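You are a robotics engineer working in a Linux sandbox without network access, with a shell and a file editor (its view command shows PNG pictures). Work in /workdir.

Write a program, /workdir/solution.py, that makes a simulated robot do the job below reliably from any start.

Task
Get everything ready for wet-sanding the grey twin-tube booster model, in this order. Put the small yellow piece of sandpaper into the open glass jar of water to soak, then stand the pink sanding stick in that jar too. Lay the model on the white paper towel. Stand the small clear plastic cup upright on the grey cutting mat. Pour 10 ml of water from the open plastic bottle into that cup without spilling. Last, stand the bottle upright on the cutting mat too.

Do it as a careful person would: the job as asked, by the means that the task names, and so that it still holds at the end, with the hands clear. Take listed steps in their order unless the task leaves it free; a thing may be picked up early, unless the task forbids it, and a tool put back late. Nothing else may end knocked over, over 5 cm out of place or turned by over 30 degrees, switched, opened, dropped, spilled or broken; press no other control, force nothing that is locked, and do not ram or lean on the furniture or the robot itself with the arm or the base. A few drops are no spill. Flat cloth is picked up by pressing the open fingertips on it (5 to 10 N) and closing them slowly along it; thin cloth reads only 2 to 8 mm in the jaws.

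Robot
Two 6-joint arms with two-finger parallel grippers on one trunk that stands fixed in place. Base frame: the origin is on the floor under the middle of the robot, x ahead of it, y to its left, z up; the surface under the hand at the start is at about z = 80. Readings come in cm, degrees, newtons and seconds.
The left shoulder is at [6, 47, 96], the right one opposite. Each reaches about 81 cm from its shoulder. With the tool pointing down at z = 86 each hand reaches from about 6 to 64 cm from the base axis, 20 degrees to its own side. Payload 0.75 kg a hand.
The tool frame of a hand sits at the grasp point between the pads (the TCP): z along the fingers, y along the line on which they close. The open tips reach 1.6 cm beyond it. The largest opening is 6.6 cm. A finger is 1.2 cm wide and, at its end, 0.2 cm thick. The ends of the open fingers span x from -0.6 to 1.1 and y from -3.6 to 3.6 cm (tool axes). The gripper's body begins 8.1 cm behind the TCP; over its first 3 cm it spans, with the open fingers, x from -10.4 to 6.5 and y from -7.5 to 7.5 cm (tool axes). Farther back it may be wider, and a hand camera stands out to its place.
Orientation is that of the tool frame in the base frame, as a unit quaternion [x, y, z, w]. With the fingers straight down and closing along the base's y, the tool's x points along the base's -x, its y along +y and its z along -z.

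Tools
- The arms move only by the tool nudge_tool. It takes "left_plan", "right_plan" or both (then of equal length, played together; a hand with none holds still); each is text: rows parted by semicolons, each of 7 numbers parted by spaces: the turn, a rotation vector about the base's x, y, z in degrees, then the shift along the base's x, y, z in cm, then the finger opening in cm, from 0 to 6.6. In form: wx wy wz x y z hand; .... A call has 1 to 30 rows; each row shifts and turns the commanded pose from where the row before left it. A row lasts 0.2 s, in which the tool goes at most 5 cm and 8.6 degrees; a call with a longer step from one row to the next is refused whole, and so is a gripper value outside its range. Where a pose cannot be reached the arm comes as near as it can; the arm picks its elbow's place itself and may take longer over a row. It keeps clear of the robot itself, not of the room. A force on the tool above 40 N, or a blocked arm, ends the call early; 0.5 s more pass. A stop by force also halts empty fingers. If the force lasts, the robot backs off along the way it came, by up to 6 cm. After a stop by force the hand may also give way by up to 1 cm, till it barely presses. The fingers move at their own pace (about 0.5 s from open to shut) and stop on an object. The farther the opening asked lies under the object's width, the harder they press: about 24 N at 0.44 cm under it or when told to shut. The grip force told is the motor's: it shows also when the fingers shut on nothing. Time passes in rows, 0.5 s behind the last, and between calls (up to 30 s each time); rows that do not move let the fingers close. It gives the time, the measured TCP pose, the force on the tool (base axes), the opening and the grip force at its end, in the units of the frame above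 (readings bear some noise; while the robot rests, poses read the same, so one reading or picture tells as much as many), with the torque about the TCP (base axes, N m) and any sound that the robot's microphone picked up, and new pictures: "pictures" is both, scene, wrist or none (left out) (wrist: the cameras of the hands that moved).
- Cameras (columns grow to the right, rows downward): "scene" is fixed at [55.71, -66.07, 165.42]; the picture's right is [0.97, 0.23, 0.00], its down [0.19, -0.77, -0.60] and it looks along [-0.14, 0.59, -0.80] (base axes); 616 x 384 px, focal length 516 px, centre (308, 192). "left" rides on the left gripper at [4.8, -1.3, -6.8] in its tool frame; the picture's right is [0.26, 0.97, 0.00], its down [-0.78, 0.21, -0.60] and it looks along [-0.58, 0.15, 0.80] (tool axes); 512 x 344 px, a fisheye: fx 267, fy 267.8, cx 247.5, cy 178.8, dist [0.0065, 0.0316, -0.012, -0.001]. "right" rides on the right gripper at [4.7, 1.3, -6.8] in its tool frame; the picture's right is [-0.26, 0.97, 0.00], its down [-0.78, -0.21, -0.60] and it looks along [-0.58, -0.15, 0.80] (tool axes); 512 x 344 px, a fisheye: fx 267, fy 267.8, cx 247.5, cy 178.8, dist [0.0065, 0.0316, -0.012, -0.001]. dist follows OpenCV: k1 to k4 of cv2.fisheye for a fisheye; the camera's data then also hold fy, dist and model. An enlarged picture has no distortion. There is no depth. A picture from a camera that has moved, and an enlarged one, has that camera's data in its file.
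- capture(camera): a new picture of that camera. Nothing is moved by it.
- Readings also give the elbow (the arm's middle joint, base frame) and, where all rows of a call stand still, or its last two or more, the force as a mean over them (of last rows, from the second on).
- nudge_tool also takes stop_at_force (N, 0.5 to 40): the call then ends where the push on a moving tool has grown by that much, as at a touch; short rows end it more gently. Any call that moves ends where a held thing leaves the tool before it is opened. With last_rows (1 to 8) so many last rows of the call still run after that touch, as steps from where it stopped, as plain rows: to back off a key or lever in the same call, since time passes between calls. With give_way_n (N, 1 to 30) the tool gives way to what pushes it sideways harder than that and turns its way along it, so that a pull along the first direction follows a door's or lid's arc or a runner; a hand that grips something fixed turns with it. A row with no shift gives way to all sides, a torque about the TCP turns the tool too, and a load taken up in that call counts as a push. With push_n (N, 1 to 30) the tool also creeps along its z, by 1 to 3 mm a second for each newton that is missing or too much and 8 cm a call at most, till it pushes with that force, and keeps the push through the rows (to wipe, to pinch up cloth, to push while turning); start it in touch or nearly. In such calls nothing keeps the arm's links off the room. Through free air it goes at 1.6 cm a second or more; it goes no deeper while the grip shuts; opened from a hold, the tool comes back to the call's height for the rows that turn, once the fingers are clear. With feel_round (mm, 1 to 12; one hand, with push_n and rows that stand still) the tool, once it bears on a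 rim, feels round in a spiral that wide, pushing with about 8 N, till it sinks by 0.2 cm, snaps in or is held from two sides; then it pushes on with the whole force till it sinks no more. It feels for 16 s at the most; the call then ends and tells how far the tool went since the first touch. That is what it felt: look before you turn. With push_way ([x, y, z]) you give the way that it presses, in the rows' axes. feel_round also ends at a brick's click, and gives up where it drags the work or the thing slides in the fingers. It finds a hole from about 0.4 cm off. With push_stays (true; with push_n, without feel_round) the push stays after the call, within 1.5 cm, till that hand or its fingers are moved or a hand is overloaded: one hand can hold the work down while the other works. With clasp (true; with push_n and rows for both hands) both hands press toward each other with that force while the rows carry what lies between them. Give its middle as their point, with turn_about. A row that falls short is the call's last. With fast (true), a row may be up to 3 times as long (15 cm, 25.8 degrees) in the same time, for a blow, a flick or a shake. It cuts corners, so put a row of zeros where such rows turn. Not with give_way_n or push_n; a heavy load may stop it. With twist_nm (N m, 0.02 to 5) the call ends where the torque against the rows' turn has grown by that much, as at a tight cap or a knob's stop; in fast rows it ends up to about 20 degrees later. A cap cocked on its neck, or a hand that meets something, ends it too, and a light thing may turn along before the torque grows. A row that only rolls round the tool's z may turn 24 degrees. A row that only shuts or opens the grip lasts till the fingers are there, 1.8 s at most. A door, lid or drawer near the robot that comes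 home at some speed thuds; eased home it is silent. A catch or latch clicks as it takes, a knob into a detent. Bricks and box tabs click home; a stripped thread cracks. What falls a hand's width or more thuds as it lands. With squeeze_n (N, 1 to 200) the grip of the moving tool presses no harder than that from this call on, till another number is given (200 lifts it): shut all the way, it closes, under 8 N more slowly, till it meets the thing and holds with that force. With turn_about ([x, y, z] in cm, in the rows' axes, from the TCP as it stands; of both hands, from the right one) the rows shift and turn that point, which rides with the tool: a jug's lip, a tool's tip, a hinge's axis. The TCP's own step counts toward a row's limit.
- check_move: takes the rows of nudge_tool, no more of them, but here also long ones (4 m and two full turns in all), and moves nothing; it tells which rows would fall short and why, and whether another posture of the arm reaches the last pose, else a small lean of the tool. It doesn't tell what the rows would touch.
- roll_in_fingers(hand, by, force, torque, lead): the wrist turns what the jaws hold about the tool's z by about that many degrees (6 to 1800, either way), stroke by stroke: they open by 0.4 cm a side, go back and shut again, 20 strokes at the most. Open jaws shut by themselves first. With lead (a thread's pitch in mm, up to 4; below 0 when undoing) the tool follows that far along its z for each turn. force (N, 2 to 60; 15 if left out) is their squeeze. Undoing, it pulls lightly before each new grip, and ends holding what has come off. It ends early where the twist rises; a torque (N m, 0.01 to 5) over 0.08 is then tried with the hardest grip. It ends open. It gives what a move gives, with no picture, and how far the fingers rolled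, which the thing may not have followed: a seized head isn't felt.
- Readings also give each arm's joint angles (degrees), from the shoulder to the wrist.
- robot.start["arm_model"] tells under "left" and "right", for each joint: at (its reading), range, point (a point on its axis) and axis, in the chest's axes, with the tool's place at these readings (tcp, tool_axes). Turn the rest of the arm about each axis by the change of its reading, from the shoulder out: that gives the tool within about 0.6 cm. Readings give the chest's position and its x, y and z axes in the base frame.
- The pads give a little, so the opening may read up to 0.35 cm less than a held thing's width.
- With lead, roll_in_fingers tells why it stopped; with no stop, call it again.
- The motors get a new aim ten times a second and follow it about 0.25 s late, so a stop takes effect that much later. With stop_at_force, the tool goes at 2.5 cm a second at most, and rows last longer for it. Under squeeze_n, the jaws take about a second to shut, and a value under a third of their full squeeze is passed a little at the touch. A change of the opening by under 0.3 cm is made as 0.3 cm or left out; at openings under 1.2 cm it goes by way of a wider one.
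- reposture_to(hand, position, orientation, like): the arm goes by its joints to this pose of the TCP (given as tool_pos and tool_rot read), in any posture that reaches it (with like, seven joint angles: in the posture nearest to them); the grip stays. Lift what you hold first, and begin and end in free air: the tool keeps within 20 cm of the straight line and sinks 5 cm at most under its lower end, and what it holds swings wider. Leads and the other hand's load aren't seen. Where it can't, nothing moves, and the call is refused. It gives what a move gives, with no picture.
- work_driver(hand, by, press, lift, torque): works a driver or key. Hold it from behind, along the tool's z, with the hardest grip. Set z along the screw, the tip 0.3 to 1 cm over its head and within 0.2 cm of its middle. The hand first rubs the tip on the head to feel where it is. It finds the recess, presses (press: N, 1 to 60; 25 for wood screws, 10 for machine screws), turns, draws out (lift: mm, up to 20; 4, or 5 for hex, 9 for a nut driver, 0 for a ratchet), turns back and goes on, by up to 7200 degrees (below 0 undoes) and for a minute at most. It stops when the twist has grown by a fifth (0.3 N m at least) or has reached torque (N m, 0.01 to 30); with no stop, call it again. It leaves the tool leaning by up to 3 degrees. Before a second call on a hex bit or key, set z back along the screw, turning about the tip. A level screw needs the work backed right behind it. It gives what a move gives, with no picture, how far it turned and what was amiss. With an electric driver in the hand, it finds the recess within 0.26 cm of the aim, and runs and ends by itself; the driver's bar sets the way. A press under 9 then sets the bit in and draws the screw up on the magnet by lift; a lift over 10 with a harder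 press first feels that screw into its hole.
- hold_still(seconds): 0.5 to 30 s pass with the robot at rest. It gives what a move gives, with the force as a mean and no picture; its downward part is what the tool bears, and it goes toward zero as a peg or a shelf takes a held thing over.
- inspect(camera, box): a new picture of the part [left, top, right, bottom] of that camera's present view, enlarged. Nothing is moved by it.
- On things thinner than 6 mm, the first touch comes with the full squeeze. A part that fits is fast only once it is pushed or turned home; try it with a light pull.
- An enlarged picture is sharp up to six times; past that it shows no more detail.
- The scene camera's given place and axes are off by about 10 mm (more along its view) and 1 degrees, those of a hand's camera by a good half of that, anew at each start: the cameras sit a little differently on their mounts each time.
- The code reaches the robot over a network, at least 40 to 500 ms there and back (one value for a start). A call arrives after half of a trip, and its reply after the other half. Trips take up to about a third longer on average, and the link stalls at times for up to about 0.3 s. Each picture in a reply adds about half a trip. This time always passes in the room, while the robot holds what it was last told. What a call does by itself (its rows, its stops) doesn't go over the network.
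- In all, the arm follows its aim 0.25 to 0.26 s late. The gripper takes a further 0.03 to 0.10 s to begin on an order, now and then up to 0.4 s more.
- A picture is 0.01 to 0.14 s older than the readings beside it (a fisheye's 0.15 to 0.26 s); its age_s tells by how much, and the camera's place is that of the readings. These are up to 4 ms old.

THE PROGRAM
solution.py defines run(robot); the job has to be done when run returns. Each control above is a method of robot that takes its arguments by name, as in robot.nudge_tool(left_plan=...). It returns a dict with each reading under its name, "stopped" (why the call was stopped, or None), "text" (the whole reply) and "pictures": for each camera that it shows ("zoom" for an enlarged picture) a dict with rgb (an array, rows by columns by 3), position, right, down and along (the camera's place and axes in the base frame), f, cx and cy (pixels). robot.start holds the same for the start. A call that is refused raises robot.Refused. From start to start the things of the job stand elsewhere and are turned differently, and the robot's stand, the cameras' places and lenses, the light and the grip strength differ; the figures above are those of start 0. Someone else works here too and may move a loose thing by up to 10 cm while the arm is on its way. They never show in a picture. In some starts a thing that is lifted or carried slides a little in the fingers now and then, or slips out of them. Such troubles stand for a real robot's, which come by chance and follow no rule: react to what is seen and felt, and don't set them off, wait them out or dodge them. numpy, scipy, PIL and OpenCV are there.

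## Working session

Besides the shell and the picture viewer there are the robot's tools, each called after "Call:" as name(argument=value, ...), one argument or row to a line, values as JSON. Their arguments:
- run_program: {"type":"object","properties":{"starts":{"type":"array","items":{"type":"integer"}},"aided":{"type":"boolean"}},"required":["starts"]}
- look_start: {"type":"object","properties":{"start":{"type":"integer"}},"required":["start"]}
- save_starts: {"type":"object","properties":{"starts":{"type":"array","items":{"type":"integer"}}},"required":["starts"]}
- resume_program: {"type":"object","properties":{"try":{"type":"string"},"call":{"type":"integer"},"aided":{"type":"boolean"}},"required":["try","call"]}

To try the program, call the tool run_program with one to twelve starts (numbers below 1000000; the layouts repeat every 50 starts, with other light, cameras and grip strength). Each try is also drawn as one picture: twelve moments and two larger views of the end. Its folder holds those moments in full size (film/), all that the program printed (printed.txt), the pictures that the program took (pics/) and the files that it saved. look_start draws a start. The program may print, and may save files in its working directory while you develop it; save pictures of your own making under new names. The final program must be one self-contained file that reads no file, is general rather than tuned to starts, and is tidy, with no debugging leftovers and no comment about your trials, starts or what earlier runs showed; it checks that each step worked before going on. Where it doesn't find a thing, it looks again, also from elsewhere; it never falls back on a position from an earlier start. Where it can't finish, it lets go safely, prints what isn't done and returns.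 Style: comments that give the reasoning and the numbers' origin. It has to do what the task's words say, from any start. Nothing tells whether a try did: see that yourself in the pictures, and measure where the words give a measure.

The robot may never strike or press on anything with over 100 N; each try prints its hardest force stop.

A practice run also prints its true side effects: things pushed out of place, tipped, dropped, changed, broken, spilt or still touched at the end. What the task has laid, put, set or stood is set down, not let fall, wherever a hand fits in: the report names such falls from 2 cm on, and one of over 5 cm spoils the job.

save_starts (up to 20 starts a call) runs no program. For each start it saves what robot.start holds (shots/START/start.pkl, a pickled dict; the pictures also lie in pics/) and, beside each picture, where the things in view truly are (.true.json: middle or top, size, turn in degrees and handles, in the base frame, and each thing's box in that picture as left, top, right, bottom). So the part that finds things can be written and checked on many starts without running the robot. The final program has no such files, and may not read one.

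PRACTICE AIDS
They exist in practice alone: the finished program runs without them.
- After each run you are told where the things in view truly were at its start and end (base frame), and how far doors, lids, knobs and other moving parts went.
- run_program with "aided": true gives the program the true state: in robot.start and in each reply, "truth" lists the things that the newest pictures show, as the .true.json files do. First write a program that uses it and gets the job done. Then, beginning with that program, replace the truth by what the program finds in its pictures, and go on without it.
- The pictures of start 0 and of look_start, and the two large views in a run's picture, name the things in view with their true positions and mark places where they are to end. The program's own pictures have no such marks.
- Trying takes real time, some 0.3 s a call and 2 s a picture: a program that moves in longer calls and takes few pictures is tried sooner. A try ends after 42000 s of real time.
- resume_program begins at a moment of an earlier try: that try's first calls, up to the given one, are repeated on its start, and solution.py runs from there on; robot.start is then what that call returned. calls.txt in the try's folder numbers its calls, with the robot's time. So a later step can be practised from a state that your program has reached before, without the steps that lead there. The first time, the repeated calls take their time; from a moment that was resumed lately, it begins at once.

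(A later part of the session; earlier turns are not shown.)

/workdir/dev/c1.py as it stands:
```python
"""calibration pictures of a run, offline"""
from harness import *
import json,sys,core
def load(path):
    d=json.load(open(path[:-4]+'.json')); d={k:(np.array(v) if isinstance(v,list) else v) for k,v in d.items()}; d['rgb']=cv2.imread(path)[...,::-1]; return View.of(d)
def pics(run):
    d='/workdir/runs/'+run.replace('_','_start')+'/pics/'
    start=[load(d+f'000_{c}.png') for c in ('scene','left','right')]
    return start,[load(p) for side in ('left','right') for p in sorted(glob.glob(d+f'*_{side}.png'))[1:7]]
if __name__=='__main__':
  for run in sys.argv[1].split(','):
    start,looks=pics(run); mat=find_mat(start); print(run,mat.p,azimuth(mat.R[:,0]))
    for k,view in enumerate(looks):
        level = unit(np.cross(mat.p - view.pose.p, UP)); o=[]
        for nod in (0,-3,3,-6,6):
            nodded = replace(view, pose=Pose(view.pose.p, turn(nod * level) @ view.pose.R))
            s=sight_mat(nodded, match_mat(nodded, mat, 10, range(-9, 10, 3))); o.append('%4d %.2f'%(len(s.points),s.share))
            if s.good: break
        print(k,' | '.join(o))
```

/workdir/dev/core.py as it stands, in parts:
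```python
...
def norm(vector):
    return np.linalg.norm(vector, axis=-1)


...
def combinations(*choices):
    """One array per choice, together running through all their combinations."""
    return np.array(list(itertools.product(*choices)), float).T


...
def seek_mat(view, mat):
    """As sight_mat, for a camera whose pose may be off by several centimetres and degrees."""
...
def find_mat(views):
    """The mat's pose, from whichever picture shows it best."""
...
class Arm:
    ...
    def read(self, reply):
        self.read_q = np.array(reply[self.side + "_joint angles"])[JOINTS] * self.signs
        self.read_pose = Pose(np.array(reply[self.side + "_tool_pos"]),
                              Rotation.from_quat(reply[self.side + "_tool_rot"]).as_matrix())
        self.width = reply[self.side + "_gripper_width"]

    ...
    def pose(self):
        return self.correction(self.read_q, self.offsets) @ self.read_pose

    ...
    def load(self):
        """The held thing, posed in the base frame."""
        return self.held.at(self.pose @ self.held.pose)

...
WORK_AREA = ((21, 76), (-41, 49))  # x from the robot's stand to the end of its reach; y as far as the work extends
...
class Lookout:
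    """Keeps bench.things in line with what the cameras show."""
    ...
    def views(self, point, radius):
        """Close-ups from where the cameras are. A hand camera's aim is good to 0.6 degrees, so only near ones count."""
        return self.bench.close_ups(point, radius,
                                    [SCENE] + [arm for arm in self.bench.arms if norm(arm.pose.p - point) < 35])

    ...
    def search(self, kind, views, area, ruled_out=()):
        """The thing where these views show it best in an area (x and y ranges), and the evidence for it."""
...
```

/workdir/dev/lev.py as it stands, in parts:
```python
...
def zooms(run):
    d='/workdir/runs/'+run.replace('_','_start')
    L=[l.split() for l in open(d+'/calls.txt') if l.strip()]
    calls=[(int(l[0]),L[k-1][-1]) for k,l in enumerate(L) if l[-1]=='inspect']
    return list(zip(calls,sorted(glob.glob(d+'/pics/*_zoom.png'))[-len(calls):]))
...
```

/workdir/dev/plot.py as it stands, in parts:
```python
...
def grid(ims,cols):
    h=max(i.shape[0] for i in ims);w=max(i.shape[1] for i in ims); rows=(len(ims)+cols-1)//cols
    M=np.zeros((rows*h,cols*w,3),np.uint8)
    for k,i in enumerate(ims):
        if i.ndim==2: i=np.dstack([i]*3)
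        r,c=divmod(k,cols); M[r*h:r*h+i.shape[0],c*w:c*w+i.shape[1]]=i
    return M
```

```bash
cd /workdir; ls runs/061_start2006 runs/061_start2006/pics | head -120; cat dev/lev.py | head -60; cat dev/stk.py
```

```text
runs/061_start2006:
calls.txt
film
film.png
pics
printed.txt
solution.py

runs/061_start2006/pics:
000_left.json
000_left.png
000_right.json
000_right.png
000_scene.json
000_scene.png
008_left.json
008_left.png
010_left.json
010_left.png
013_left.json
013_left.png
016_left.json
016_left.png
018_left.json
018_left.png
021_left.json
021_left.png
026_right.json
026_right.png
028_right.json
028_right.png
031_right.json
031_right.png
034_right.json
034_right.png
036_right.json
036_right.png
039_right.json
039_right.png
042_scene.json
042_scene.png
043_zoom.json
043_zoom.png
044_zoom.json
044_zoom.png
045_zoom.json
045_zoom.png
046_zoom.json
046_zoom.png
047_zoom.json
047_zoom.png
048_zoom.json
048_zoom.png
049_zoom.json
049_zoom.png
050_zoom.json
050_zoom.png
051_zoom.json
051_zoom.png
052_zoom.json
052_zoom.png
053_zoom.json
053_zoom.png
057_zoom.json
057_zoom.png
063_zoom.json
063_zoom.png
068_zoom.json
068_zoom.png
071_zoom.json
071_zoom.png
075_zoom.json
075_zoom.png
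079_zoom.json
079_zoom.png
082_zoom.json
082_zoom.png
083_zoom.json
083_zoom.png
084_zoom.json
084_zoom.png
088_zoom.json
088_zoom.png
089_zoom.json
089_zoom.png
090_zoom.json
090_zoom.png
108_zoom.json
108_zoom.png
109_zoom.json
109_zoom.png
110_zoom.json
110_zoom.png
123_zoom.json
123_zoom.png
124_zoom.json
124_zoom.png
128_zoom.json
128_zoom.png
130_zoom.json
130_zoom.png
131_zoom.json
131_zoom.png
134_zoom.json
134_zoom.png
135_zoom.json
135_zoom.png
136_zoom.json
136_zoom.png
139_zoom.json
139_zoom.png
140_zoom.json
140_zoom.png
141_zoom.json
141_zoom.png
156_zoom.json
156_zoom.png
157_zoom.json
157_zoom.png
160_zoom.json
"""levels in the cup close-ups of an unaided run: the close-ups that follow the dips"""
from c1 import *
from plot import grid
from collections import Counter
def zooms(run):
    d='/workdir/runs/'+run.replace('_','_start')
    L=[l.split() for l in open(d+'/calls.txt') if l.strip()]
    calls=[(int(l[0]),L[k-1][-1]) for k,l in enumerate(L) if l[-1]=='inspect']
    return list(zip(calls,sorted(glob.glob(d+'/pics/*_zoom.png'))[-len(calls):]))
def levels(run):
    Z=zooms(run); V=[(c,prev,load(p)) for (c,prev),p in Z]
    still=[k for k,(c,prev,v) in enumerate(V) if prev=='hold_still' and v.pose.p[2]<125 and v.focal[0]>600]
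    last=V[still[-1]][2]
    S=[(c,prev,v) for c,prev,v in V if norm(v.pose.p-last.pose.p)<1.0 and abs(v.focal[0]/last.focal[0]-1)<.15 and v.pose.R[:,2]@last.pose.R[:,2]>0.999]
    h,w=last.rgb.shape[:2]
    ray=last.pose.R@np.array([(w/2-last.centre[0])/last.focal[0],(h/2-last.centre[1])/last.focal[1],1]) if hasattr(last,'centre') else last.pose.R[:,2]
    mid=last.pose.p+ray*(MAT_TOP+2-last.pose.p[2])/ray[2]
    place=lambda a,b:flat_pose(a,b,MAT_TOP)
    xy,sure=fit_outline([S[0][2]],CUP.outline,place,combinations(np.arange(mid[0]-3,mid[0]+3,.3),np.arange(mid[1]-3,mid[1]+3,.3)).T,(1,1),(.3,.15,.07))
    cup=CUP.at(place(*xy))
    return cup,sure,[(c,prev,v,*cup_content(v,cup)) for c,prev,v in S]
if __name__=='__main__':
    cup,sure,L=levels(sys.argv[1]); print(cup.pose.p,sure)
    print(' '.join('%d%s:%.1f(%.2f)'%(c,'s'*(prev=='hold_still'),ml,cl) for c,prev,v,lv,ml,cl in L))
    ims=[]
    for c,prev,v,lv,ml,cl in L[:1]+L[-11:]:
        im=np.ascontiguousarray(np.clip(v.rgb,0,255).astype(np.uint8)[...,::-1]); im=cv2.resize(im,(330,330),interpolation=cv2.INTER_AREA); cv2.putText(im,'%d %.1f ml'%(c,ml),(4,16),0,.55,(0,0,255),2); ims.append(im)
    cv2.imwrite('m.png',grid(ims,4))
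from lev import *
def crop(v,p,r,n=320):
    c=v.pixel(p); s=v.focal[0]*r/norm(p-v.pose.p); k=n/2/s
    return cv2.warpAffine(np.clip(v.rgb,0,255).astype(np.uint8)[...,::-1].copy(),np.array([[k,0,n/2-c[0]*k],[0,k,n/2-c[1]*k]]),(n,n))
ims=[]
for a in sys.argv[1:]:
    run,x,y,calls=a.split(','); p=np.array([float(x),float(y),85.5]); Z={c:f for (c,prev),f in zooms(run)}
    for c in map(int,calls.split(':')):
        im=crop(load(Z[c]),p,7.5); cv2.putText(im,'%s call %d'%(run,c),(4,16),0,.55,(0,0,255),2); ims.append(im)
cv2.imwrite('m.png',grid(ims,4))
```

```bash
cd /workdir/dev; export OMP_NUM_THREADS=1; cat > zz.py <<'E'
from lev import *
run=sys.argv[1]; Z={c:f for (c,prev),f in zooms(run)}
ims=[]
for c in map(int,sys.argv[2].split(':')):
    im=cv2.imread(Z[c]); h,w=im.shape[:2]; k=380/max(h,w); im=cv2.resize(im,None,fx=k,fy=k,interpolation=cv2.INTER_AREA)
    pad=np.zeros((380,380,3),np.uint8); pad[:im.shape[0],:im.shape[1]]=im
    cv2.putText(pad,'call %d'%c,(4,16),0,.55,(0,0,255),2); ims.append(pad)
cv2.imwrite('m.png',grid(ims,4))
E
python3 zz.py 061_2006 32:33:34:35:36:37:38:39:40:41:42:45:49:53:56:59:105:106:107:115
```

```text
(no output)
```

View /workdir/dev/m.png

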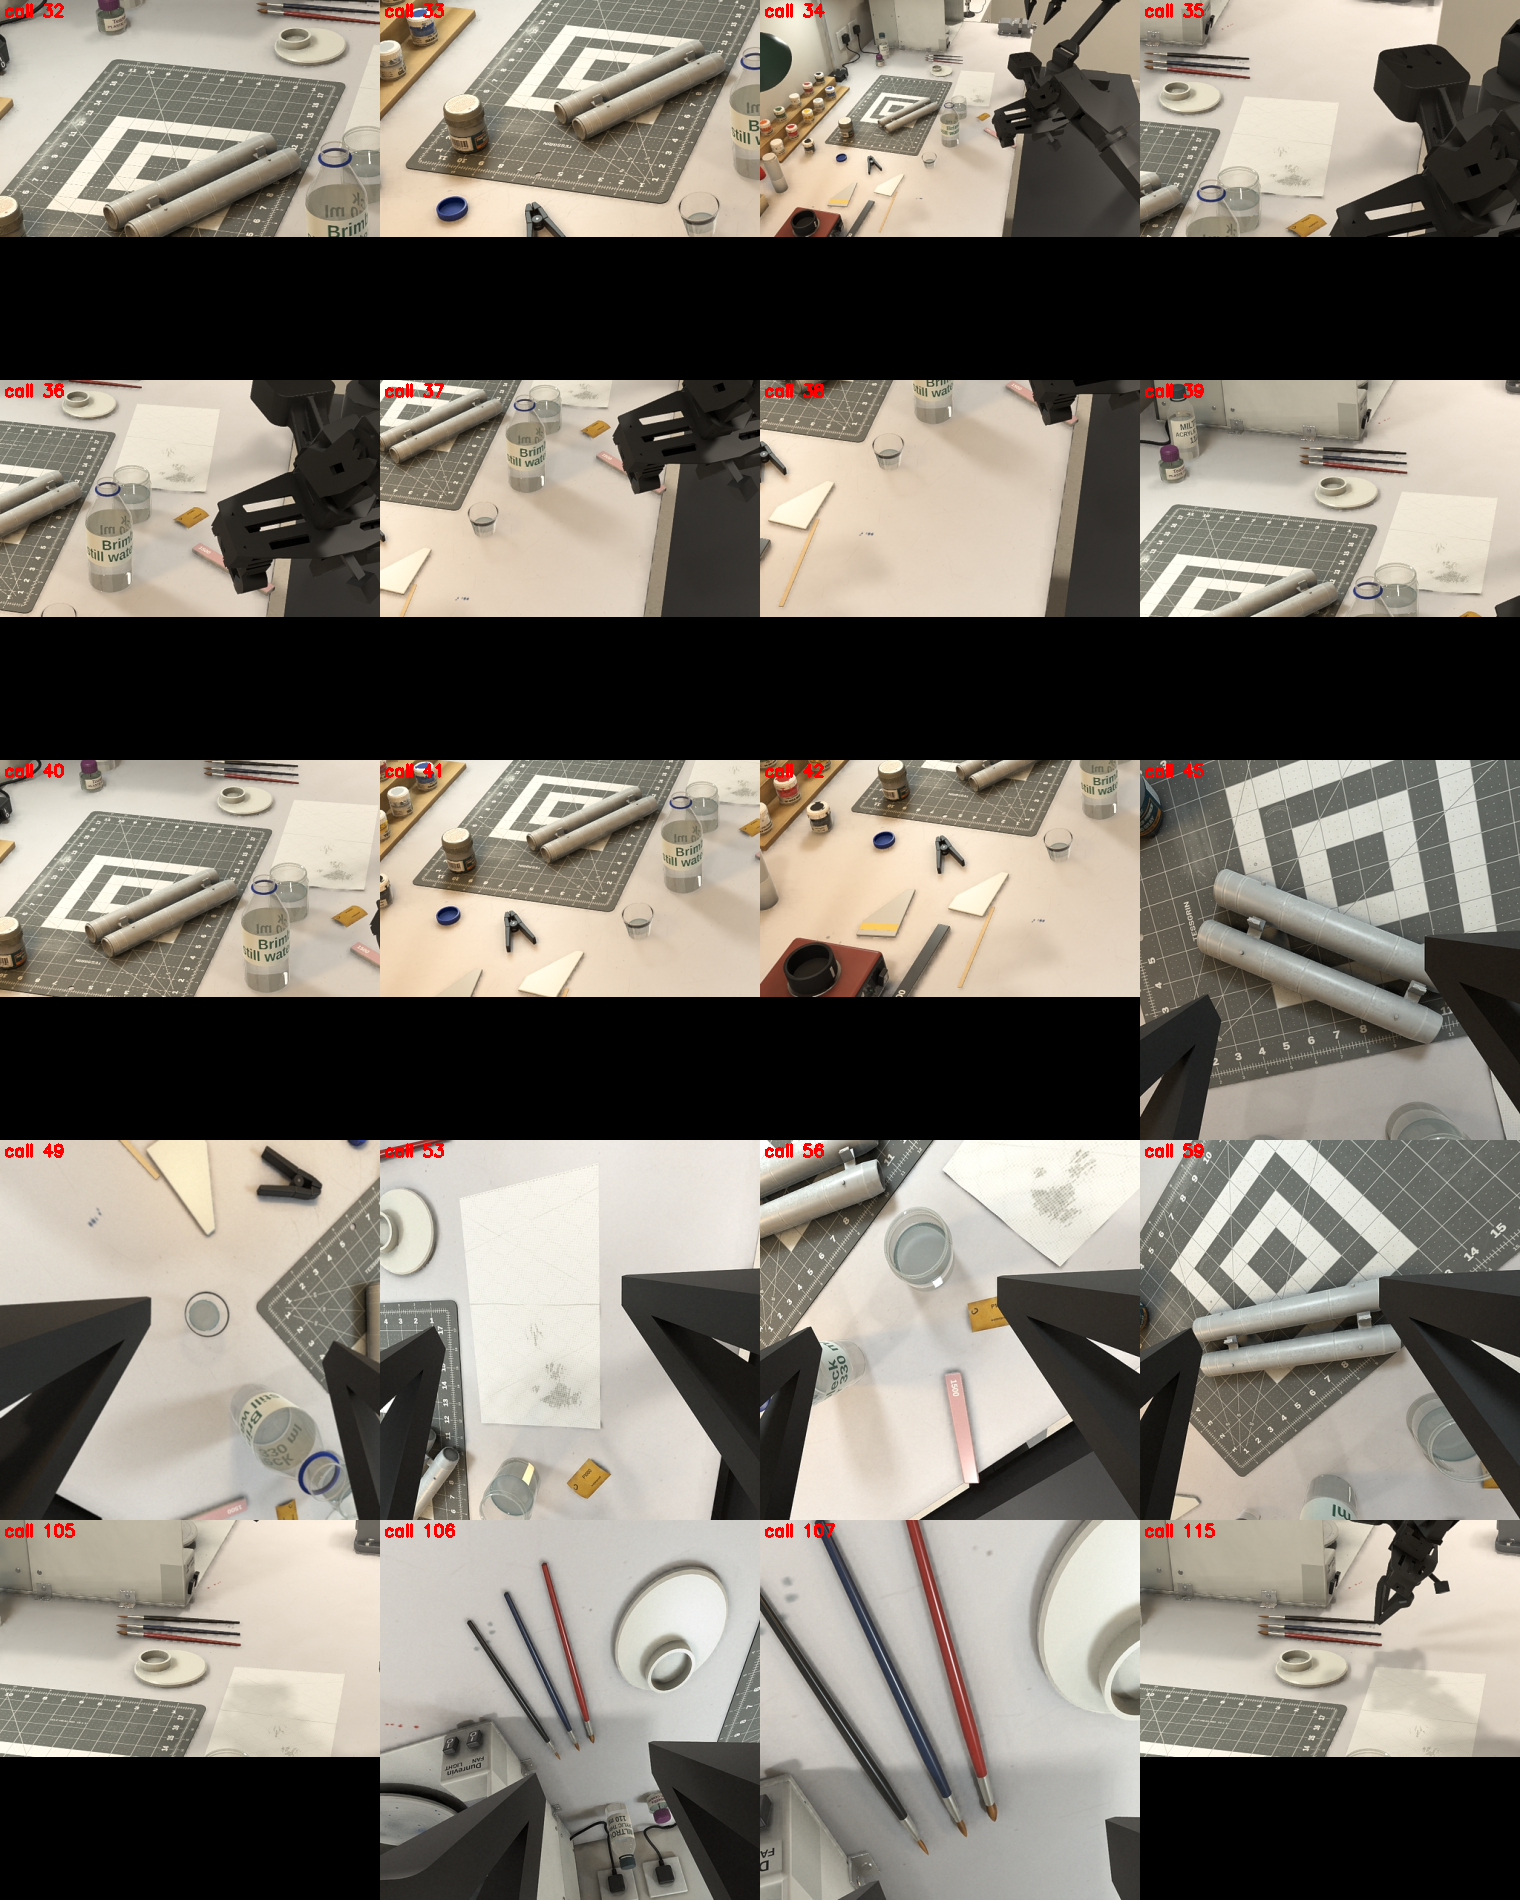

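```bash
cd /workdir/dev; cat c1.py | head -40; ls ../runs | wc -l; ls ../shots | wc -l; ls ../shots/6 ../shots/6/pics 2>/dev/null; sed -n 1,200p ../src/f_bench.py
```

```text
"""calibration pictures of a run, offline"""
from harness import *
import json,sys,core
def load(path):
    d=json.load(open(path[:-4]+'.json')); d={k:(np.array(v) if isinstance(v,list) else v) for k,v in d.items()}; d['rgb']=cv2.imread(path)[...,::-1]; return View.of(d)
def pics(run):
    d='/workdir/runs/'+run.replace('_','_start')+'/pics/'
    start=[load(d+f'000_{c}.png') for c in ('scene','left','right')]
    return start,[load(p) for side in ('left','right') for p in sorted(glob.glob(d+f'*_{side}.png'))[1:7]]
if __name__=='__main__':
  for run in sys.argv[1].split(','):
    start,looks=pics(run); mat=find_mat(start); print(run,mat.p,azimuth(mat.R[:,0]))
    for k,view in enumerate(looks):
        level = unit(np.cross(mat.p - view.pose.p, UP)); o=[]
        for nod in (0,-3,3,-6,6):
            nodded = replace(view, pose=Pose(view.pose.p, turn(nod * level) @ view.pose.R))
            s=sight_mat(nodded, match_mat(nodded, mat, 10, range(-9, 10, 3))); o.append('%4d %.2f'%(len(s.points),s.share))
            if s.good: break
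        print(k,' | '.join(o))
216
43
../shots/6:
pics
start.pkl

../shots/6/pics:
000_left.json
000_left.png
000_left.true.json
000_right.json
000_right.png
000_right.true.json
000_scene.json
000_scene.png
000_scene.true.json
# ---------------------------------------------------------------- robot and bench together

# Looks at the mat that between them tell all joint offsets apart (picked for the least variance):
# waist turn from the mat's direction, reach, the fingers' azimuth from the arm's, their lean, roll.
CALIBRATION_LOOKS = [(-12, 48, 40, 20, 100), (12, 58, 40, 40, 100), (12, 58, 0, 40, 60),
                     (12, 38, -40, 40, -100), (0, 58, -40, 40, -150), (-12, 58, 40, 40, -20)]
BENCH, SCENE = "bench", "scene"
CLUTTER = 1.4       # the small tools that lie about are no higher than this
IMPOSSIBLE = -8     # worths below this mark what cannot be done
HIGH = TABLE + 25  # at this tool height the whole hand clears the 16 cm bottle, even uncalibrated


def best_option(comfort, cost):
    """Index and worth of the best option."""
    worth = np.where(comfort > 0, comfort - cost, IMPOSSIBLE - 1)
    return worth.argmax(), worth.max()


def clearance(bodies, obstacle):
    """For each body in a stack (all as points), its distance from the obstacle; infinite beyond 6 cm."""
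    return cKDTree(obstacle.reshape(-1, 3)).query(bodies, distance_upper_bound=6)[0].min(1)


@dataclass(eq=False)
class Look:
    """A calibration picture, with the joint readings that go with it."""
    arm: Arm
    read_q: np.ndarray
    view: View
    sight: MatSight


class Bench:
    def __init__(self, robot):
        self.robot = robot
        self.left, self.right = self.arms = Arm(robot, "left"), Arm(robot, "right")
        self.scene = View.of(robot.start["pictures"]["scene"])
        self.things = {}  # by name, where each was last seen or set down
        self.mat = find_mat([View.of(picture) for picture in robot.start["pictures"].values()])

    def other(self, arm):
        return self.right if arm is self.left else self.left

    def parked(self, arm):
        """A posture high up at the arm's own side, out of everything's way."""
        return arm.solve(Pose(np.array([18, 33 * arm.outward, HIGH + 11]), leaning(-56 * arm.outward, 30)))

    # -- calibration

    def calibrate(self):
        """Find the joint offsets, the cameras' true poses and the mat's, from pictures of the mat."""
        for arm in self.arms:
            arm.reposture(arm.solve(self.raised(arm, arm.pose, HIGH + 3)))
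            arm.follow([arm.q, self.parked(arm)], pace=1.3)
        looks, wanting = [], self.arms
        for aside in (0, 5, -5):
            for arm in wanting:
                looks += self.look_at_mat(arm, aside)
            agreeing = self.fit_agreeing(looks)
            for look in set(looks) - set(agreeing):  # the first fit helps to make out the mat in these
                look.sight = seek_mat(look.arm.true_view(look.view, look.read_q), self.mat)
            agreeing = self.fit_agreeing(looks)
            note("calibrated", counts=[sum(look.arm is arm for look in agreeing) for arm in self.arms])
            wanting = [arm for arm in self.arms if sum(look.arm is arm for look in agreeing) < 4]
            if not wanting:
                self.fit_scene_camera()
                return
        raise Trouble("the pictures of the mat were not good enough to calibrate the arms")

    def look_at_mat(self, arm, aside):
        """Take the arm's calibration pictures, all with the waist turned that much farther."""
        inward, to_mat, looks = -arm.outward, azimuth(self.mat.p - arm.shoulder) + aside, []
        for waist, reach, bend, lean, roll in CALIBRATION_LOOKS:
            toward = to_mat + inward * waist
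            pose = Pose(at_height(arm.shoulder, HIGH) + reach * heading(toward),
                        leaning(toward + inward * bend, lean, inward * roll))
            arm.follow([arm.q, arm.solve(pose)], pace=1.3)
            view = arm.picture()
            looks.append(Look(arm, arm.read_q, view, seek_mat(view, self.mat)))
        arm.follow([arm.q, self.parked(arm)], pace=1.3)
        return looks

    def fit_agreeing(self, looks):
        """Fit arms and mat to those of the looks that agree with each other, and return these.

        Right ones fit together to within half a pixel; a wrong one stands out by two or more.
        """
        looks = [look for look in looks if look.sight.good]
        while looks:
            errors = self.fit_arms(looks)
            if max(errors) < 1:
                break
            del looks[np.argmax(errors)]
        return looks

    def fit_arms(self, looks):
        """Set offsets, mounts and mat to what fits the looks best. Each one's misfit is returned, in pixels."""
        start = np.r_[self.mat.p[:2], MAT_TOP, azimuth(self.mat.R[:, 0])]
        # Spreads as given: a few degrees a joint, half a degree and half a cm at a camera's mount.
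        spread = np.r_[[2.5] * 6, [0.55] * 6, [2.5] * 6, [0.55] * 6, 5, 5, 0.1, 5]

        def misfits(x):
            from_base = flat_pose(*start + x[24:]).inverse()
            for look in looks:
                own = x[:12] if look.arm is self.left else x[12:24]
                yield look.sight.misfit(from_base @ look.arm.correction(look.read_q, own[:6]) @ look.view.pose
                                        @ small_pose(own[6:]))

        best = least_squares(lambda x: np.concatenate([2 * x / spread, *misfits(x)]), np.zeros(28)).x
        self.left.offsets, self.left.mount, self.right.offsets, self.right.mount = best[:24].reshape(4, 6)
        self.mat = flat_pose(*start + best[24:])
        return [np.sqrt(np.mean(pixels ** 2)) for pixels in misfits(best)]

    def fit_scene_camera(self):
        """Its given pose is 1 cm and 1 degree off. If it does not see the mat well, it is done without."""
        picture = self.robot.capture(camera="scene")["pictures"]["scene"]
        rough = seek_mat(View.of(picture), self.mat)
        if not rough.good:
            self.scene = None
            return
        self.scene = replace(self.scene, pose=self.mat @ rough.view.pose)
        sights = [sight_mat(half, self.mat, (0.3, 0.15)) for side in (-1, 1)
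                  for half in self.close_ups(self.mat.p + side * 11 * self.mat.R[:, 1], 15, [SCENE])]
        fit = least_squares(lambda x: np.concatenate([s.misfit(rough.view.pose @ small_pose(x))
                                                      for s in sights + [rough]]), np.zeros(6))
        self.scene = replace(self.scene, pose=self.mat @ rough.view.pose @ small_pose(fit.x))

    # -- pictures

    def close_ups(self, point, radius, cameras):
        """Enlarged pictures of a ball round a point, from those of these cameras that have it in view."""
        views = []
        for camera in cameras:
            whole = self.scene if camera is SCENE else replace(camera.lens, pose=camera.pose @ camera.camera)
            if whole is None or not whole.inside(whole.pixel(point), -15):
                continue
            sight = unit(point - whole.pose.p)
            across = unit(np.cross(whole.pose.R.T[:2], sight))
            pixels, size = whole.pixel(point + radius * np.vstack([across, -across])), whole.rgb.shape[1::-1]
            low, high = np.clip(pixels.min(0), 0, size), np.clip(pixels.max(0), 0, size)
            if (high - low).min() >= 16:
                reply = self.robot.inspect(camera="scene" if camera is SCENE else camera.side,
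                                           box=[int(v) for v in (*low, *high)])
                view = View.of(reply["pictures"]["zoom"])
                views.append(replace(view, pose=whole.pose) if camera is SCENE else camera.true_view(view))
        return views

    def viewpoint(self, arm, points, slant, preference=None, sweep=()):
        """A posture from which the arm's camera sees these points from above, aimed at the first; or None.

        The line of sight is to lie about that far from the vertical. preference(bearing) gives the cost of each
        azimuth of the camera from there. Arm and line of sight keep clear of the other arm, also in the postures
        of its sweep.
        """
        way, lean, roll, ahead, distance = combinations(range(0, 360, 15), range(0, 81, 10), range(0, 360, 20),
                                                        (18, 32, 46), (22, 27, 33))
        axes = leaning(way, lean, roll)
        sight = (axes @ spin(1, -ahead))[..., 2]  # the camera looks toward the tool's -x
        poses = Pose(points[0] - distance[:, None] * sight - axes @ arm.camera.p, axes)
        reached = arm.ease(arm.solve(poses)) > 3
        poses, sight, distance = poses[reached], sight[reached], distance[reached]
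        if not reached.any():
            return None
        postures = arm.solve(poses)
        askew = np.abs(np.degrees(np.arccos(-sight[:, 2])) - slant) / 25
        cost = (askew + askew ** 4 + (distance - 22) / 40 + 3 * (1 - arm.sees(poses, points))
                + np.abs(postures - arm.q).max(1) / 400 + (preference(azimuth(-sight)) if preference else 0))
        some = np.argsort(cost)[:1500]
        comfort = self.comfort(arm, [(poses[some], WIDE_OPEN, None, ())])
        other, free = self.other(arm), comfort > 0
        others, tried = np.array([other.q, *sweep]), some[free]
        lines = points[0] - (distance[:, None] * sight)[tried, None] * np.linspace(0.2, 1, 12)[:, None]
        gaps = np.minimum(clearance(arm.outline(postures[tried]), other.outline(others)) - 2.5,
                          clearance(lines, other.body(others)) - 1.5)
        comfort[free] = np.minimum(comfort[free], gaps / 3)
        k, worth = best_option(comfort, cost[some])
        return postures[some[k]] if worth > IMPOSSIBLE else None

    # -- keeping clear

    def room(self, arm, q, opening, load=None, handled=()):
        """Least distance from the arm and its load (points in the tool frame) to the bench, all on it, and itself.

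        Fingers and load may touch what is named as handled.
        """
        tool = arm.tool(q)
        front, back = tool.place(finger_points(opening)), arm.body(q)
        if load is not None:
            front = np.concatenate([front, tool.place(load)], -2)
        both = np.concatenate([front, back], -2)
        gaps = [(back if BENCH in handled else both)[..., 2].min(-1) - TABLE - CLUTTER + 1]
        gaps += [thing.distance(back if name in handled else both).min(-1) for name, thing in self.things.items()]
        gaps += [part.distance(both).min(-1) for part in (STAND, ARM_BASE.at(flat_pose(*arm.shoulder[:2], TABLE)))]
        gaps += [arm.own_gap(q, np.concatenate([front, tool.place(HAND_POINTS)], -2))]
        return np.min(gaps, 0)

    def comfort(self, arm, stages):
        """For stacks of tool poses that are to follow each other: 1 where all have room and reach to spare,
        0 or less where one touches or cannot be reached. A stage is (poses, opening, load, handled).
        """
```

```bash
cd /workdir/dev; export OMP_NUM_THREADS=1; cat > alike.py <<'E'
"""best place and best other place for each kind in the scene close-ups of a run's survey"""
from lev import *
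import pickle
class FakeBench:
    def __init__(s,mat): s.mat=mat; s.things={}
def survey_views(run):
    d='/workdir/runs/'+run.replace('_','_start')
    L=[l.split() for l in open(d+'/calls.txt') if l.strip()]
    cap=[int(l[0]) for l in L if l[-1]=='capture'][0]
    Z={c:f for (c,prev),f in zooms(run)}
    V=[]; c=cap+3
    while c in Z: V.append(load(Z[c])); c+=1
    start=[load(d+f'/pics/000_{c}.png') for c in ('scene','left','right')]
    mat=find_mat(start)
    whole=load(sorted(glob.glob(d+'/pics/*_scene.png'))[1])
    rough=seek_mat(whole,mat)
    return [replace(v,pose=mat@rough.view.pose) for v in V],mat
def two(L,kind,views,area):
    a,sa=L.search(kind,views,area)
    far=[a.pose.p+np.r_[x,y,0] for x,y in combinations(np.arange(-8,8.1,2),np.arange(-8,8.1,2)).T if norm(np.r_[x,y])<(1 if kind.profile else kind.size[0]*.6)]
    b,sb=L.search(kind,views,area,far)
    return a,sa,b,sb
if __name__=='__main__':
    kinds=[getattr(core,k) for k in sys.argv[1].split(',')]
    for run in sys.argv[2:]:
        try: views,mat=survey_views(run)
        except Exception as e: print(run,'skip',repr(e)[:60]); continue
        L=Lookout(FakeBench(mat)); area=WORK_AREA+np.array([0,mat.p[1]])[:,None]
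        o=[]
        for kind in kinds:
            a,sa,b,sb=two(L,kind,views,area)
            if kind.profile: L.things[kind.name]=a
            o.append('%s %.2f / %.2f (%.0f,%.0f)'%(kind.name[:6],sa/kind.sure,sb/kind.sure,b.pose.p[0],b.pose.p[1]-mat.p[1]))
        print(run,'cam %4.0f,%4.0f'%(views[0].pose.p[0],views[0].pose.p[1]-mat.p[1]),' | '.join(o),flush=True)
E
R=$(ls ../runs | grep -E '^(04[0-9]|05[0-5]|061)_' | sed 's/_start/_/' | awk -F_ '!s[$2]++'); echo $R | wc -w
A=$(echo $R | tr ' ' '\n' | awk 'NR%2==1'); B=$(echo $R | tr ' ' '\n' | awk 'NR%2==0')
(timeout 560 python3 alike.py STICK,PAPER $A > a1.txt 2>&1 &) ; timeout 560 python3 alike.py STICK,PAPER $B > a2.txt 2>&1; sleep 5; cat a1.txt a2.txt
```

```text
82
040_129 skip FileNotFoundError(2, 'No such file or directory')
044_102 cam   70, -66 sandin 1.43 / 0.56 (38,35) | sandpa 1.49 / 0.42 (74,22)
Traceback (most recent call last):
  File "/workdir/dev/alike.py", line 34, in <module>
    print(run,'cam %4.0f,%4.0f'%(views[0].pose.p[0],views[0].pose.p[1]-mat.p[1]),' | '.join(o),flush=True)
                                 ~~~~~^^^
IndexError: list index out of range
```

```bash
cd /workdir/dev; export OMP_NUM_THREADS=1; for r in $(ls ../runs); do n=$(ls ../runs/$r/pics 2>/dev/null | grep -c zoom.png); m=$(grep -c inspect ../runs/$r/calls.txt); echo -n "$r:$n/$m "; done | fold -w 200; df -h /workdir | tail -1; cat a1.txt a2.txt; ps aux | grep alike | head
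```

```text
003_start0:0/10 004_start0:0/21 004_start1:0/21 004_start8:0/21 005_start0:0/0 005_start8:0/0 006_start9:0/45 007_start0:0/14 008_start10:0/14 008_start11:0/ 008_start15:0/14 008_start17:0/14 008_star
t2:0/14 008_start22:0/0 008_start25:0/14 008_start34:0/14 008_start4:0/14 008_start7:0/14 009_start3:0/4 010_start3:0/7 011_start3:0/2 012_start3:0/2 013_start3:0/11 014_start3:0/17 015_start3:0/21 01
6_start3:0/20 017_start3:0/20 018_start3:0/42 019_start3:0/59 020_start0:0/70 020_start11:0/113 020_start29:0/125 020_start3:0/125 021_start0:0/69 021_start1:0/127 021_start10:0/97 021_start11:0/90 02
1_start17:0/71 021_start2:0/107 021_start27:0/113 021_start29:0/157 021_start4:0/109 021_start5:0/92 021_start6:0/122 021_start8:0/100 022_start0:0/109 022_start12:0/126 022_start13:0/106 022_start14:
0/113 022_start15:0/116 022_start16:0/105 022_start18:0/127 022_start3:0/107 022_start7:0/114 022_start9:0/107 023_start15:0/43 023_start17:0/29 023_start19:0/30 023_start2:0/75 023_start20:0/31 023_s
tart22:0/26 023_start23:0/29 023_start24:0/30 023_start27:0/36 023_start28:0/26 023_start31:0/29 023_start7:0/28 024_start19:0/29 025_start7:0/21 026_start2:0/24 027_start19:0/35 028_start19:0/35 029_
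start7:0/27 030_start2:0/30 031_start15:0/41 031_start19:0/43 031_start2:0/42 031_start21:0/44 031_start25:0/72 031_start26:0/41 031_start27:0/48 031_start30:0/50 031_start32:0/43 031_start33:0/45 031
_start34:0/49 031_start57:0/43 032_start69:0/77 032_start70:0/155 032_start71:0/149 032_start72:0/170 032_start73:0/174 032_start74:0/154 032_start75:0/151 032_start76:0/167 032_start78:0/157 032_star
t80:0/162 032_start81:0/181 032_start84:0/160 033_start69:0/79 034_start122:0/183 034_start128:0/144 035_start101:0/167 035_start102:0/185 035_start104:0/151 035_start105:0/165 035_start108:0/170 035_
start113:0/154 035_start117:0/159 035_start119:0/167 035_start127:0/180 035_start129:0/151 035_start132:0/150 035_start133:0/157 036_start129:1/56 037_start129:1/85 038_start129:1/143 039_start129:1/1
32 040_start129:3/134 041_start129:3/145 042_start129:13/155 043_start129:16/147 044_start101:255/255 044_start102:144/144 044_start104:127/127 044_start105:131/131 044_start108:131/131 044_start113:1
37/137 044_start117:106/106 044_start119:136/136 044_start127:127/127 044_start129:126/126 044_start132:137/137 044_start133:130/130 045_start151:156/156 045_start155:162/162 045_start156:157/157 045_
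start159:155/155 045_start161:150/150 045_start163:198/198 045_start164:155/155 045_start172:161/161 045_start174:156/156 045_start179:101/101 045_start180:159/159 045_start181:154/154 046_start102:16
2/162 046_start163:159/159 046_start179:156/156 046_start208:161/161 046_start210:308/308 046_start212:164/164 046_start214:196/196 046_start222:179/179 046_start226:189/189 046_start228:180/180 046_s
tart231:163/163 046_start234:174/174 047_start210:158/158 047_start250:154/154 047_start253:176/176 047_start257:182/182 047_start265:153/153 047_start266:159/159 047_start268:154/154 047_start270:158
/158 047_start273:0/0 047_start275:174/174 047_start277:167/167 047_start283:168/168 049_start35:168/168 049_start36:161/161 049_start37:60/60 049_start38:153/153 050_start137:154/154 050_start87:114/
114 051_start187:168/168 051_start237:160/160 051_start257:170/170 051_start273:155/155 051_start287:165/165 051_start87:156/156 052_start39:157/157 052_start40:161/161 052_start41:163/163 052_start42
:173/173 052_start43:175/175 053_start44:162/162 053_start45:165/165 053_start46:178/178 053_start47:159/159 053_start48:160/160 053_start49:158/158 054_start1004:159/159 054_start1009:160/160 054_sta
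rt1017:156/156 054_start1019:160/160 054_start1021:162/162 054_start1032:171/171 054_start1037:202/202 054_start1039:185/185 055_start1004:0/40 056_start1017:0/40 057_start1004:0/40 058_start1017:0/40
 059_start1004:0/40 060_start1017:0/40 061_start2003:169/169 061_start2006:88/88 061_start2011:158/158 061_start2012:160/160 061_start2018:160/160 061_start2024:166/166 061_start2026:154/154 061_start
2030:172/172 061_start2035:162/162 061_start2038:159/159 /dev/vda        252G   12G   70G  15% /
040_129 skip FileNotFoundError(2, 'No such file or directory')
044_102 cam   70, -66 sandin 1.43 / 0.56 (38,35) | sandpa 1.49 / 0.42 (74,22)
044_105 cam   83, -43 sandin 1.49 / 0.61 (75,25) | sandpa 1.47 / 0.48 (66,48)
Traceback (most recent call last):
  File "/workdir/dev/alike.py", line 34, in <module>
    print(run,'cam %4.0f,%4.0f'%(views[0].pose.p[0],views[0].pose.p[1]-mat.p[1]),' | '.join(o),flush=True)
                                 ~~~~~^^^
IndexError: list index out of range
agent    12890  0.0  0.0   7696  3264 ?        S    08:39   0:00 timeout 560 python3 alike.py STICK,PAPER 040_129 044_102 044_105 044_113 044_119 044_132 045_151 045_156 045_161 045_164 045_174 045_180 046_208 046_212 046_222 046_228 046_234 047_253 047_265 047_268 047_273 047_277 049_35 049_37 050_137 051_187 051_287 052_40 052_42 053_44 053_46 053_48 054_1004 054_1017 054_1021 054_1037 061_2003 061_2011 061_2018 061_2026 061_2035
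agent    13783  0.0  0.0   4320  2660 ?        S    08:39   0:00 grep alikegrep: ../runs/008_start11/calls.txt: No such file or directory
```

```bash
cd /workdir/dev; export OMP_NUM_THREADS=1; pkill -f alike.py; python3 - <<'E'
import re
s=open('alike.py').read()
s=s.replace("        L=Lookout(FakeBench(mat))","        if not views: continue\n        L=Lookout(FakeBench(mat))")
open('alike.py','w').write(s)
E
R=$(ls ../runs | grep -E '^(04[4-9]|05[0-4]|061)_' | sed 's/_start/_/' | awk -F_ '!s[$2]++'); echo $R | wc -w; echo $R > runs.txt
A=$(echo $R | tr ' ' '\n' | awk 'NR%2==1'); B=$(echo $R | tr ' ' '\n' | awk 'NR%2==0')
(timeout 570 python3 alike.py STICK,PAPER $A > a1.txt 2>&1 &) ; timeout 570 python3 alike.py STICK,PAPER $B > a2.txt 2>&1; sleep 5; cat a1.txt a2.txt
```

```text
82
044_104 cam   83, -44 sandin 1.47 / 0.44 (54,-36) | sandpa 1.46 / 0.49 (67,48)
044_108 cam   77, -59 sandin 1.35 / 0.62 (21,-32) | sandpa 1.46 / 0.32 (67,47)
044_117 cam   56, -59 sandin 1.51 / 0.51 (43,47) | sandpa 1.55 / 0.35 (73,22)
044_127 cam   60, -70 sandin 1.48 / 0.57 (27,-3) | sandpa 1.52 / 0.36 (75,21)
044_132 cam   50, -71 sandin 1.33 / 0.58 (27,-7) | sandpa 1.45 / 0.29 (67,47)
045_151 cam   58,-102 sandin 1.39 / 0.47 (26,-4) | sandpa 1.43 / 0.33 (74,21)
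045_156 cam   56, -66 sandin 1.50 / 0.62 (26,-7) | sandpa 1.49 / 0.33 (67,47)
045_161 cam   86, -47 sandin 1.39 / 0.49 (26,-3) | sandpa 1.45 / 0.46 (67,48)
045_164 cam   75, -54 sandin 1.51 / 0.53 (26,2) | sandpa 1.54 / 0.49 (65,48)
045_174 cam   58, -57 sandin 1.46 / 0.63 (27,-7) | sandpa 1.51 / 0.46 (66,48)
045_180 cam   67, -62 sandin 1.48 / 0.54 (43,43) | sandpa 1.54 / 0.41 (73,22)
046_208 cam   41, -66 sandin 1.39 / 0.51 (32,-11) | sandpa 1.51 / 0.35 (51,42)
046_212 cam   54, -69 sandin 1.38 / 0.46 (27,2) | sandpa 1.48 / 0.40 (66,48)
046_222 cam   82, -67 sandin 1.39 / 0.59 (32,-6) | sandpa 1.39 / 0.32 (71,47)
046_228 cam   72, -93 sandin 1.48 / 0.60 (28,-7) | sandpa 1.49 / 0.44 (67,48)
046_234 cam   75,  51 sandin 1.28 / 1.12 (31,18) | sandpa 1.51 / 0.50 (72,11)
047_253 cam   58, -60 sandin 1.42 / 0.50 (27,-7) | sandpa 1.49 / 0.32 (75,22)
047_265 cam   71,  85 sandin 1.46 / 1.08 (57,-41) | sandpa 1.48 / 0.42 (58,-2)
047_268 cam   91, -41 sandin 1.36 / 0.59 (21,-38) | sandpa 1.52 / 0.55 (60,-40)
047_273 skip IndexError('list index out of range')
047_277 cam   89, -40 sandin 1.37 / 0.63 (75,41) | sandpa 1.52 / 0.49 (68,48)
049_35 cam   30, -68 sandin 1.44 / 0.49 (23,-8) | sandpa 1.51 / 0.43 (63,48)
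049_37 cam   55, -74 sandin 1.51 / 0.49 (29,35) | sandpa 1.48 / 0.30 (64,47)
050_137 cam   42, -76 sandin 1.56 / 0.48 (32,-11) | sandpa 1.50 / 0.42 (66,48)
051_187 cam   68, -62 sandin 1.51 / 0.46 (34,6) | sandpa 1.47 / 0.43 (72,22)
051_287 cam   89, -54 sandin 1.43 / 0.45 (36,6) | sandpa 1.45 / 0.45 (67,48)
052_40 cam   43, -68 sandin 1.47 / 0.44 (42,3) | sandpa 1.51 / 0.30 (75,22)
052_42 cam   75, -59 sandin 1.36 / 0.64 (24,37) | sandpa 1.53 / 0.47 (64,48)
053_44 cam  -23,  -6 sandin 1.39 / 0.51 (73,-20) | sandpa 1.48 / 0.52 (69,46)
053_46 cam   91, -38 sandin 1.35 / 0.89 (57,-41) | sandpa 1.48 / 0.59 (62,-40)
053_48 cam   43, -68 sandin 1.40 / 0.46 (57,43) | sandpa 1.50 / 0.32 (75,17)
054_1004 cam   93, -49 sandin 1.45 / 0.55 (58,-42) | sandpa 1.53 / 0.52 (66,48)
054_1017 cam   76, -54 sandin 1.47 / 0.59 (26,-7) | sandpa 1.53 / 0.48 (66,48)
054_1021 cam   33, -70 sandin 1.39 / 0.51 (25,-7) | sandpa 1.51 / 0.41 (65,48)
054_1037 cam   88, -57 sandin 1.45 / 0.45 (55,-36) | sandpa 1.53 / 0.53 (53,-40)
061_2003 cam   73, -52 sandin 1.47 / 0.52 (26,2) | sandpa 1.46 / 0.35 (73,22)
061_2011 cam   71, -64 sandin 1.46 / 0.64 (26,-7) | sandpa 1.49 / 0.37 (73,22)
061_2018 cam   78, -56 sandin 1.45 / 0.56 (70,-10) | sandpa 1.52 / 0.38 (74,22)
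044_102 cam   70, -66 sandin 1.43 / 0.56 (38,35) | sandpa 1.49 / 0.42 (74,22)
044_105 cam   83, -43 sandin 1.49 / 0.61 (75,25) | sandpa 1.47 / 0.48 (66,48)
044_113 cam   64, -69 sandin 1.40 / 0.69 (30,-7) | sandpa 1.54 / 0.34 (70,47)
044_119 cam   43,  73 sandin 1.63 / 1.25 (56,-41) | sandpa 1.47 / 0.44 (66,10)
044_129 cam   85, -82 sandin 1.45 / 0.66 (28,-4) | sandpa 1.40 / 0.44 (70,48)
044_133 cam   56, -69 sandin 1.25 / 0.52 (26,-2) | sandpa 1.51 / 0.35 (75,22)
045_155 cam   60, -67 sandin 1.43 / 0.59 (26,-6) | sandpa 1.44 / 0.34 (74,22)
045_159 cam   79, -62 sandin 1.53 / 0.51 (33,5) | sandpa 1.54 / 0.51 (67,48)
045_163 cam   73, -49 sandin 1.44 / 0.57 (32,1) | sandpa 1.55 / 0.47 (71,48)
045_172 cam   45, -75 sandin 1.45 / 0.57 (48,39) | sandpa 1.49 / 0.31 (70,47)
045_179 cam   73, -55 sandin 1.48 / 0.62 (22,37) | sandpa 1.53 / 0.35 (75,46)
045_181 cam   68, -46 sandin 1.45 / 0.49 (33,-7) | sandpa 1.49 / 0.47 (73,48)
046_214 cam   30, -66 sandin 1.45 / 0.49 (55,43) | sandpa 1.53 / 0.35 (74,22)
046_226 cam   92, -40 sandin 1.35 / 0.46 (21,-2) | sandpa 1.54 / 0.50 (72,48)
046_231 cam   31, -63 sandin 1.42 / 0.57 (33,-7) | sandpa 1.53 / 0.32 (73,47)
047_250 cam   88, -57 sandin 1.10 / 0.70 (38,7) | sandpa 1.53 / 0.34 (67,47)
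047_257 cam   85, -56 sandin 1.35 / 0.53 (27,-5) | sandpa 1.46 / 0.32 (67,47)
047_266 cam   87, -54 sandin 1.46 / 0.71 (29,43) | sandpa 1.52 / 0.45 (66,48)
047_270 cam   78,  47 sandin 1.46 / 1.01 (58,-42) | sandpa 1.47 / 0.44 (67,11)
047_275 cam   68, -65 sandin 1.47 / 0.48 (34,7) | sandpa 1.52 / 0.40 (74,22)
047_283 cam   51, -64 sandin 1.29 / 0.57 (24,-6) | sandpa 1.51 / 0.32 (64,47)
049_36 cam   63, -44 sandin 1.50 / 0.51 (34,-7) | sandpa 1.52 / 0.53 (74,48)
050_87 cam   66, -66 sandin 1.51 / 0.52 (22,-11) | sandpa 1.50 / 0.41 (73,22)
051_237 cam   73, -54 sandin 1.43 / 0.46 (36,7) | sandpa 1.52 / 0.50 (67,46)
052_39 cam   66, -64 sandin 1.42 / 0.55 (71,-10) | sandpa 1.50 / 0.35 (75,22)
052_41 cam   61,-101 sandin 1.49 / 0.51 (75,-4) | sandpa 1.40 / 0.37 (73,21)
052_43 cam   79, -92 sandin 1.40 / 0.48 (25,-7) | sandpa 1.46 / 0.32 (64,47)
053_45 cam   65, -72 sandin 1.43 / 0.57 (32,-7) | sandpa 1.49 / 0.37 (25,-1)
053_47 cam   82, -93 sandin 1.35 / 0.48 (38,6) | sandpa 1.42 / 0.30 (68,47)
053_49 cam   74, -91 sandin 1.51 / 0.53 (44,37) | sandpa 1.52 / 0.36 (50,-40)
054_1009 cam   72, -64 sandin 1.48 / 0.56 (34,5) | sandpa 1.50 / 0.32 (67,47)
054_1019 cam   91, -70 sandin 1.45 / 0.57 (70,40) | sandpa 1.48 / 0.46 (64,48)
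054_1032 cam   85, -55 sandin 1.34 / 0.59 (26,-2) | sandpa 1.46 / 0.33 (65,47)
054_1039 cam   83, -53 sandin 1.46 / 0.43 (26,41) | sandpa 1.52 / 0.46 (67,48)
061_2006 cam    6, 103 sandin 1.37 / 1.06 (24,6) | sandpa 1.34 / 0.54 (61,47)
061_2012 cam   75, -57 sandin 1.46 / 0.63 (76,-4) | sandpa 1.50 / 0.36 (73,22)
061_2024 cam   79, -63 sandin 1.38 / 0.52 (27,-8) | sandpa 1.46 / 0.31 (66,47)
```

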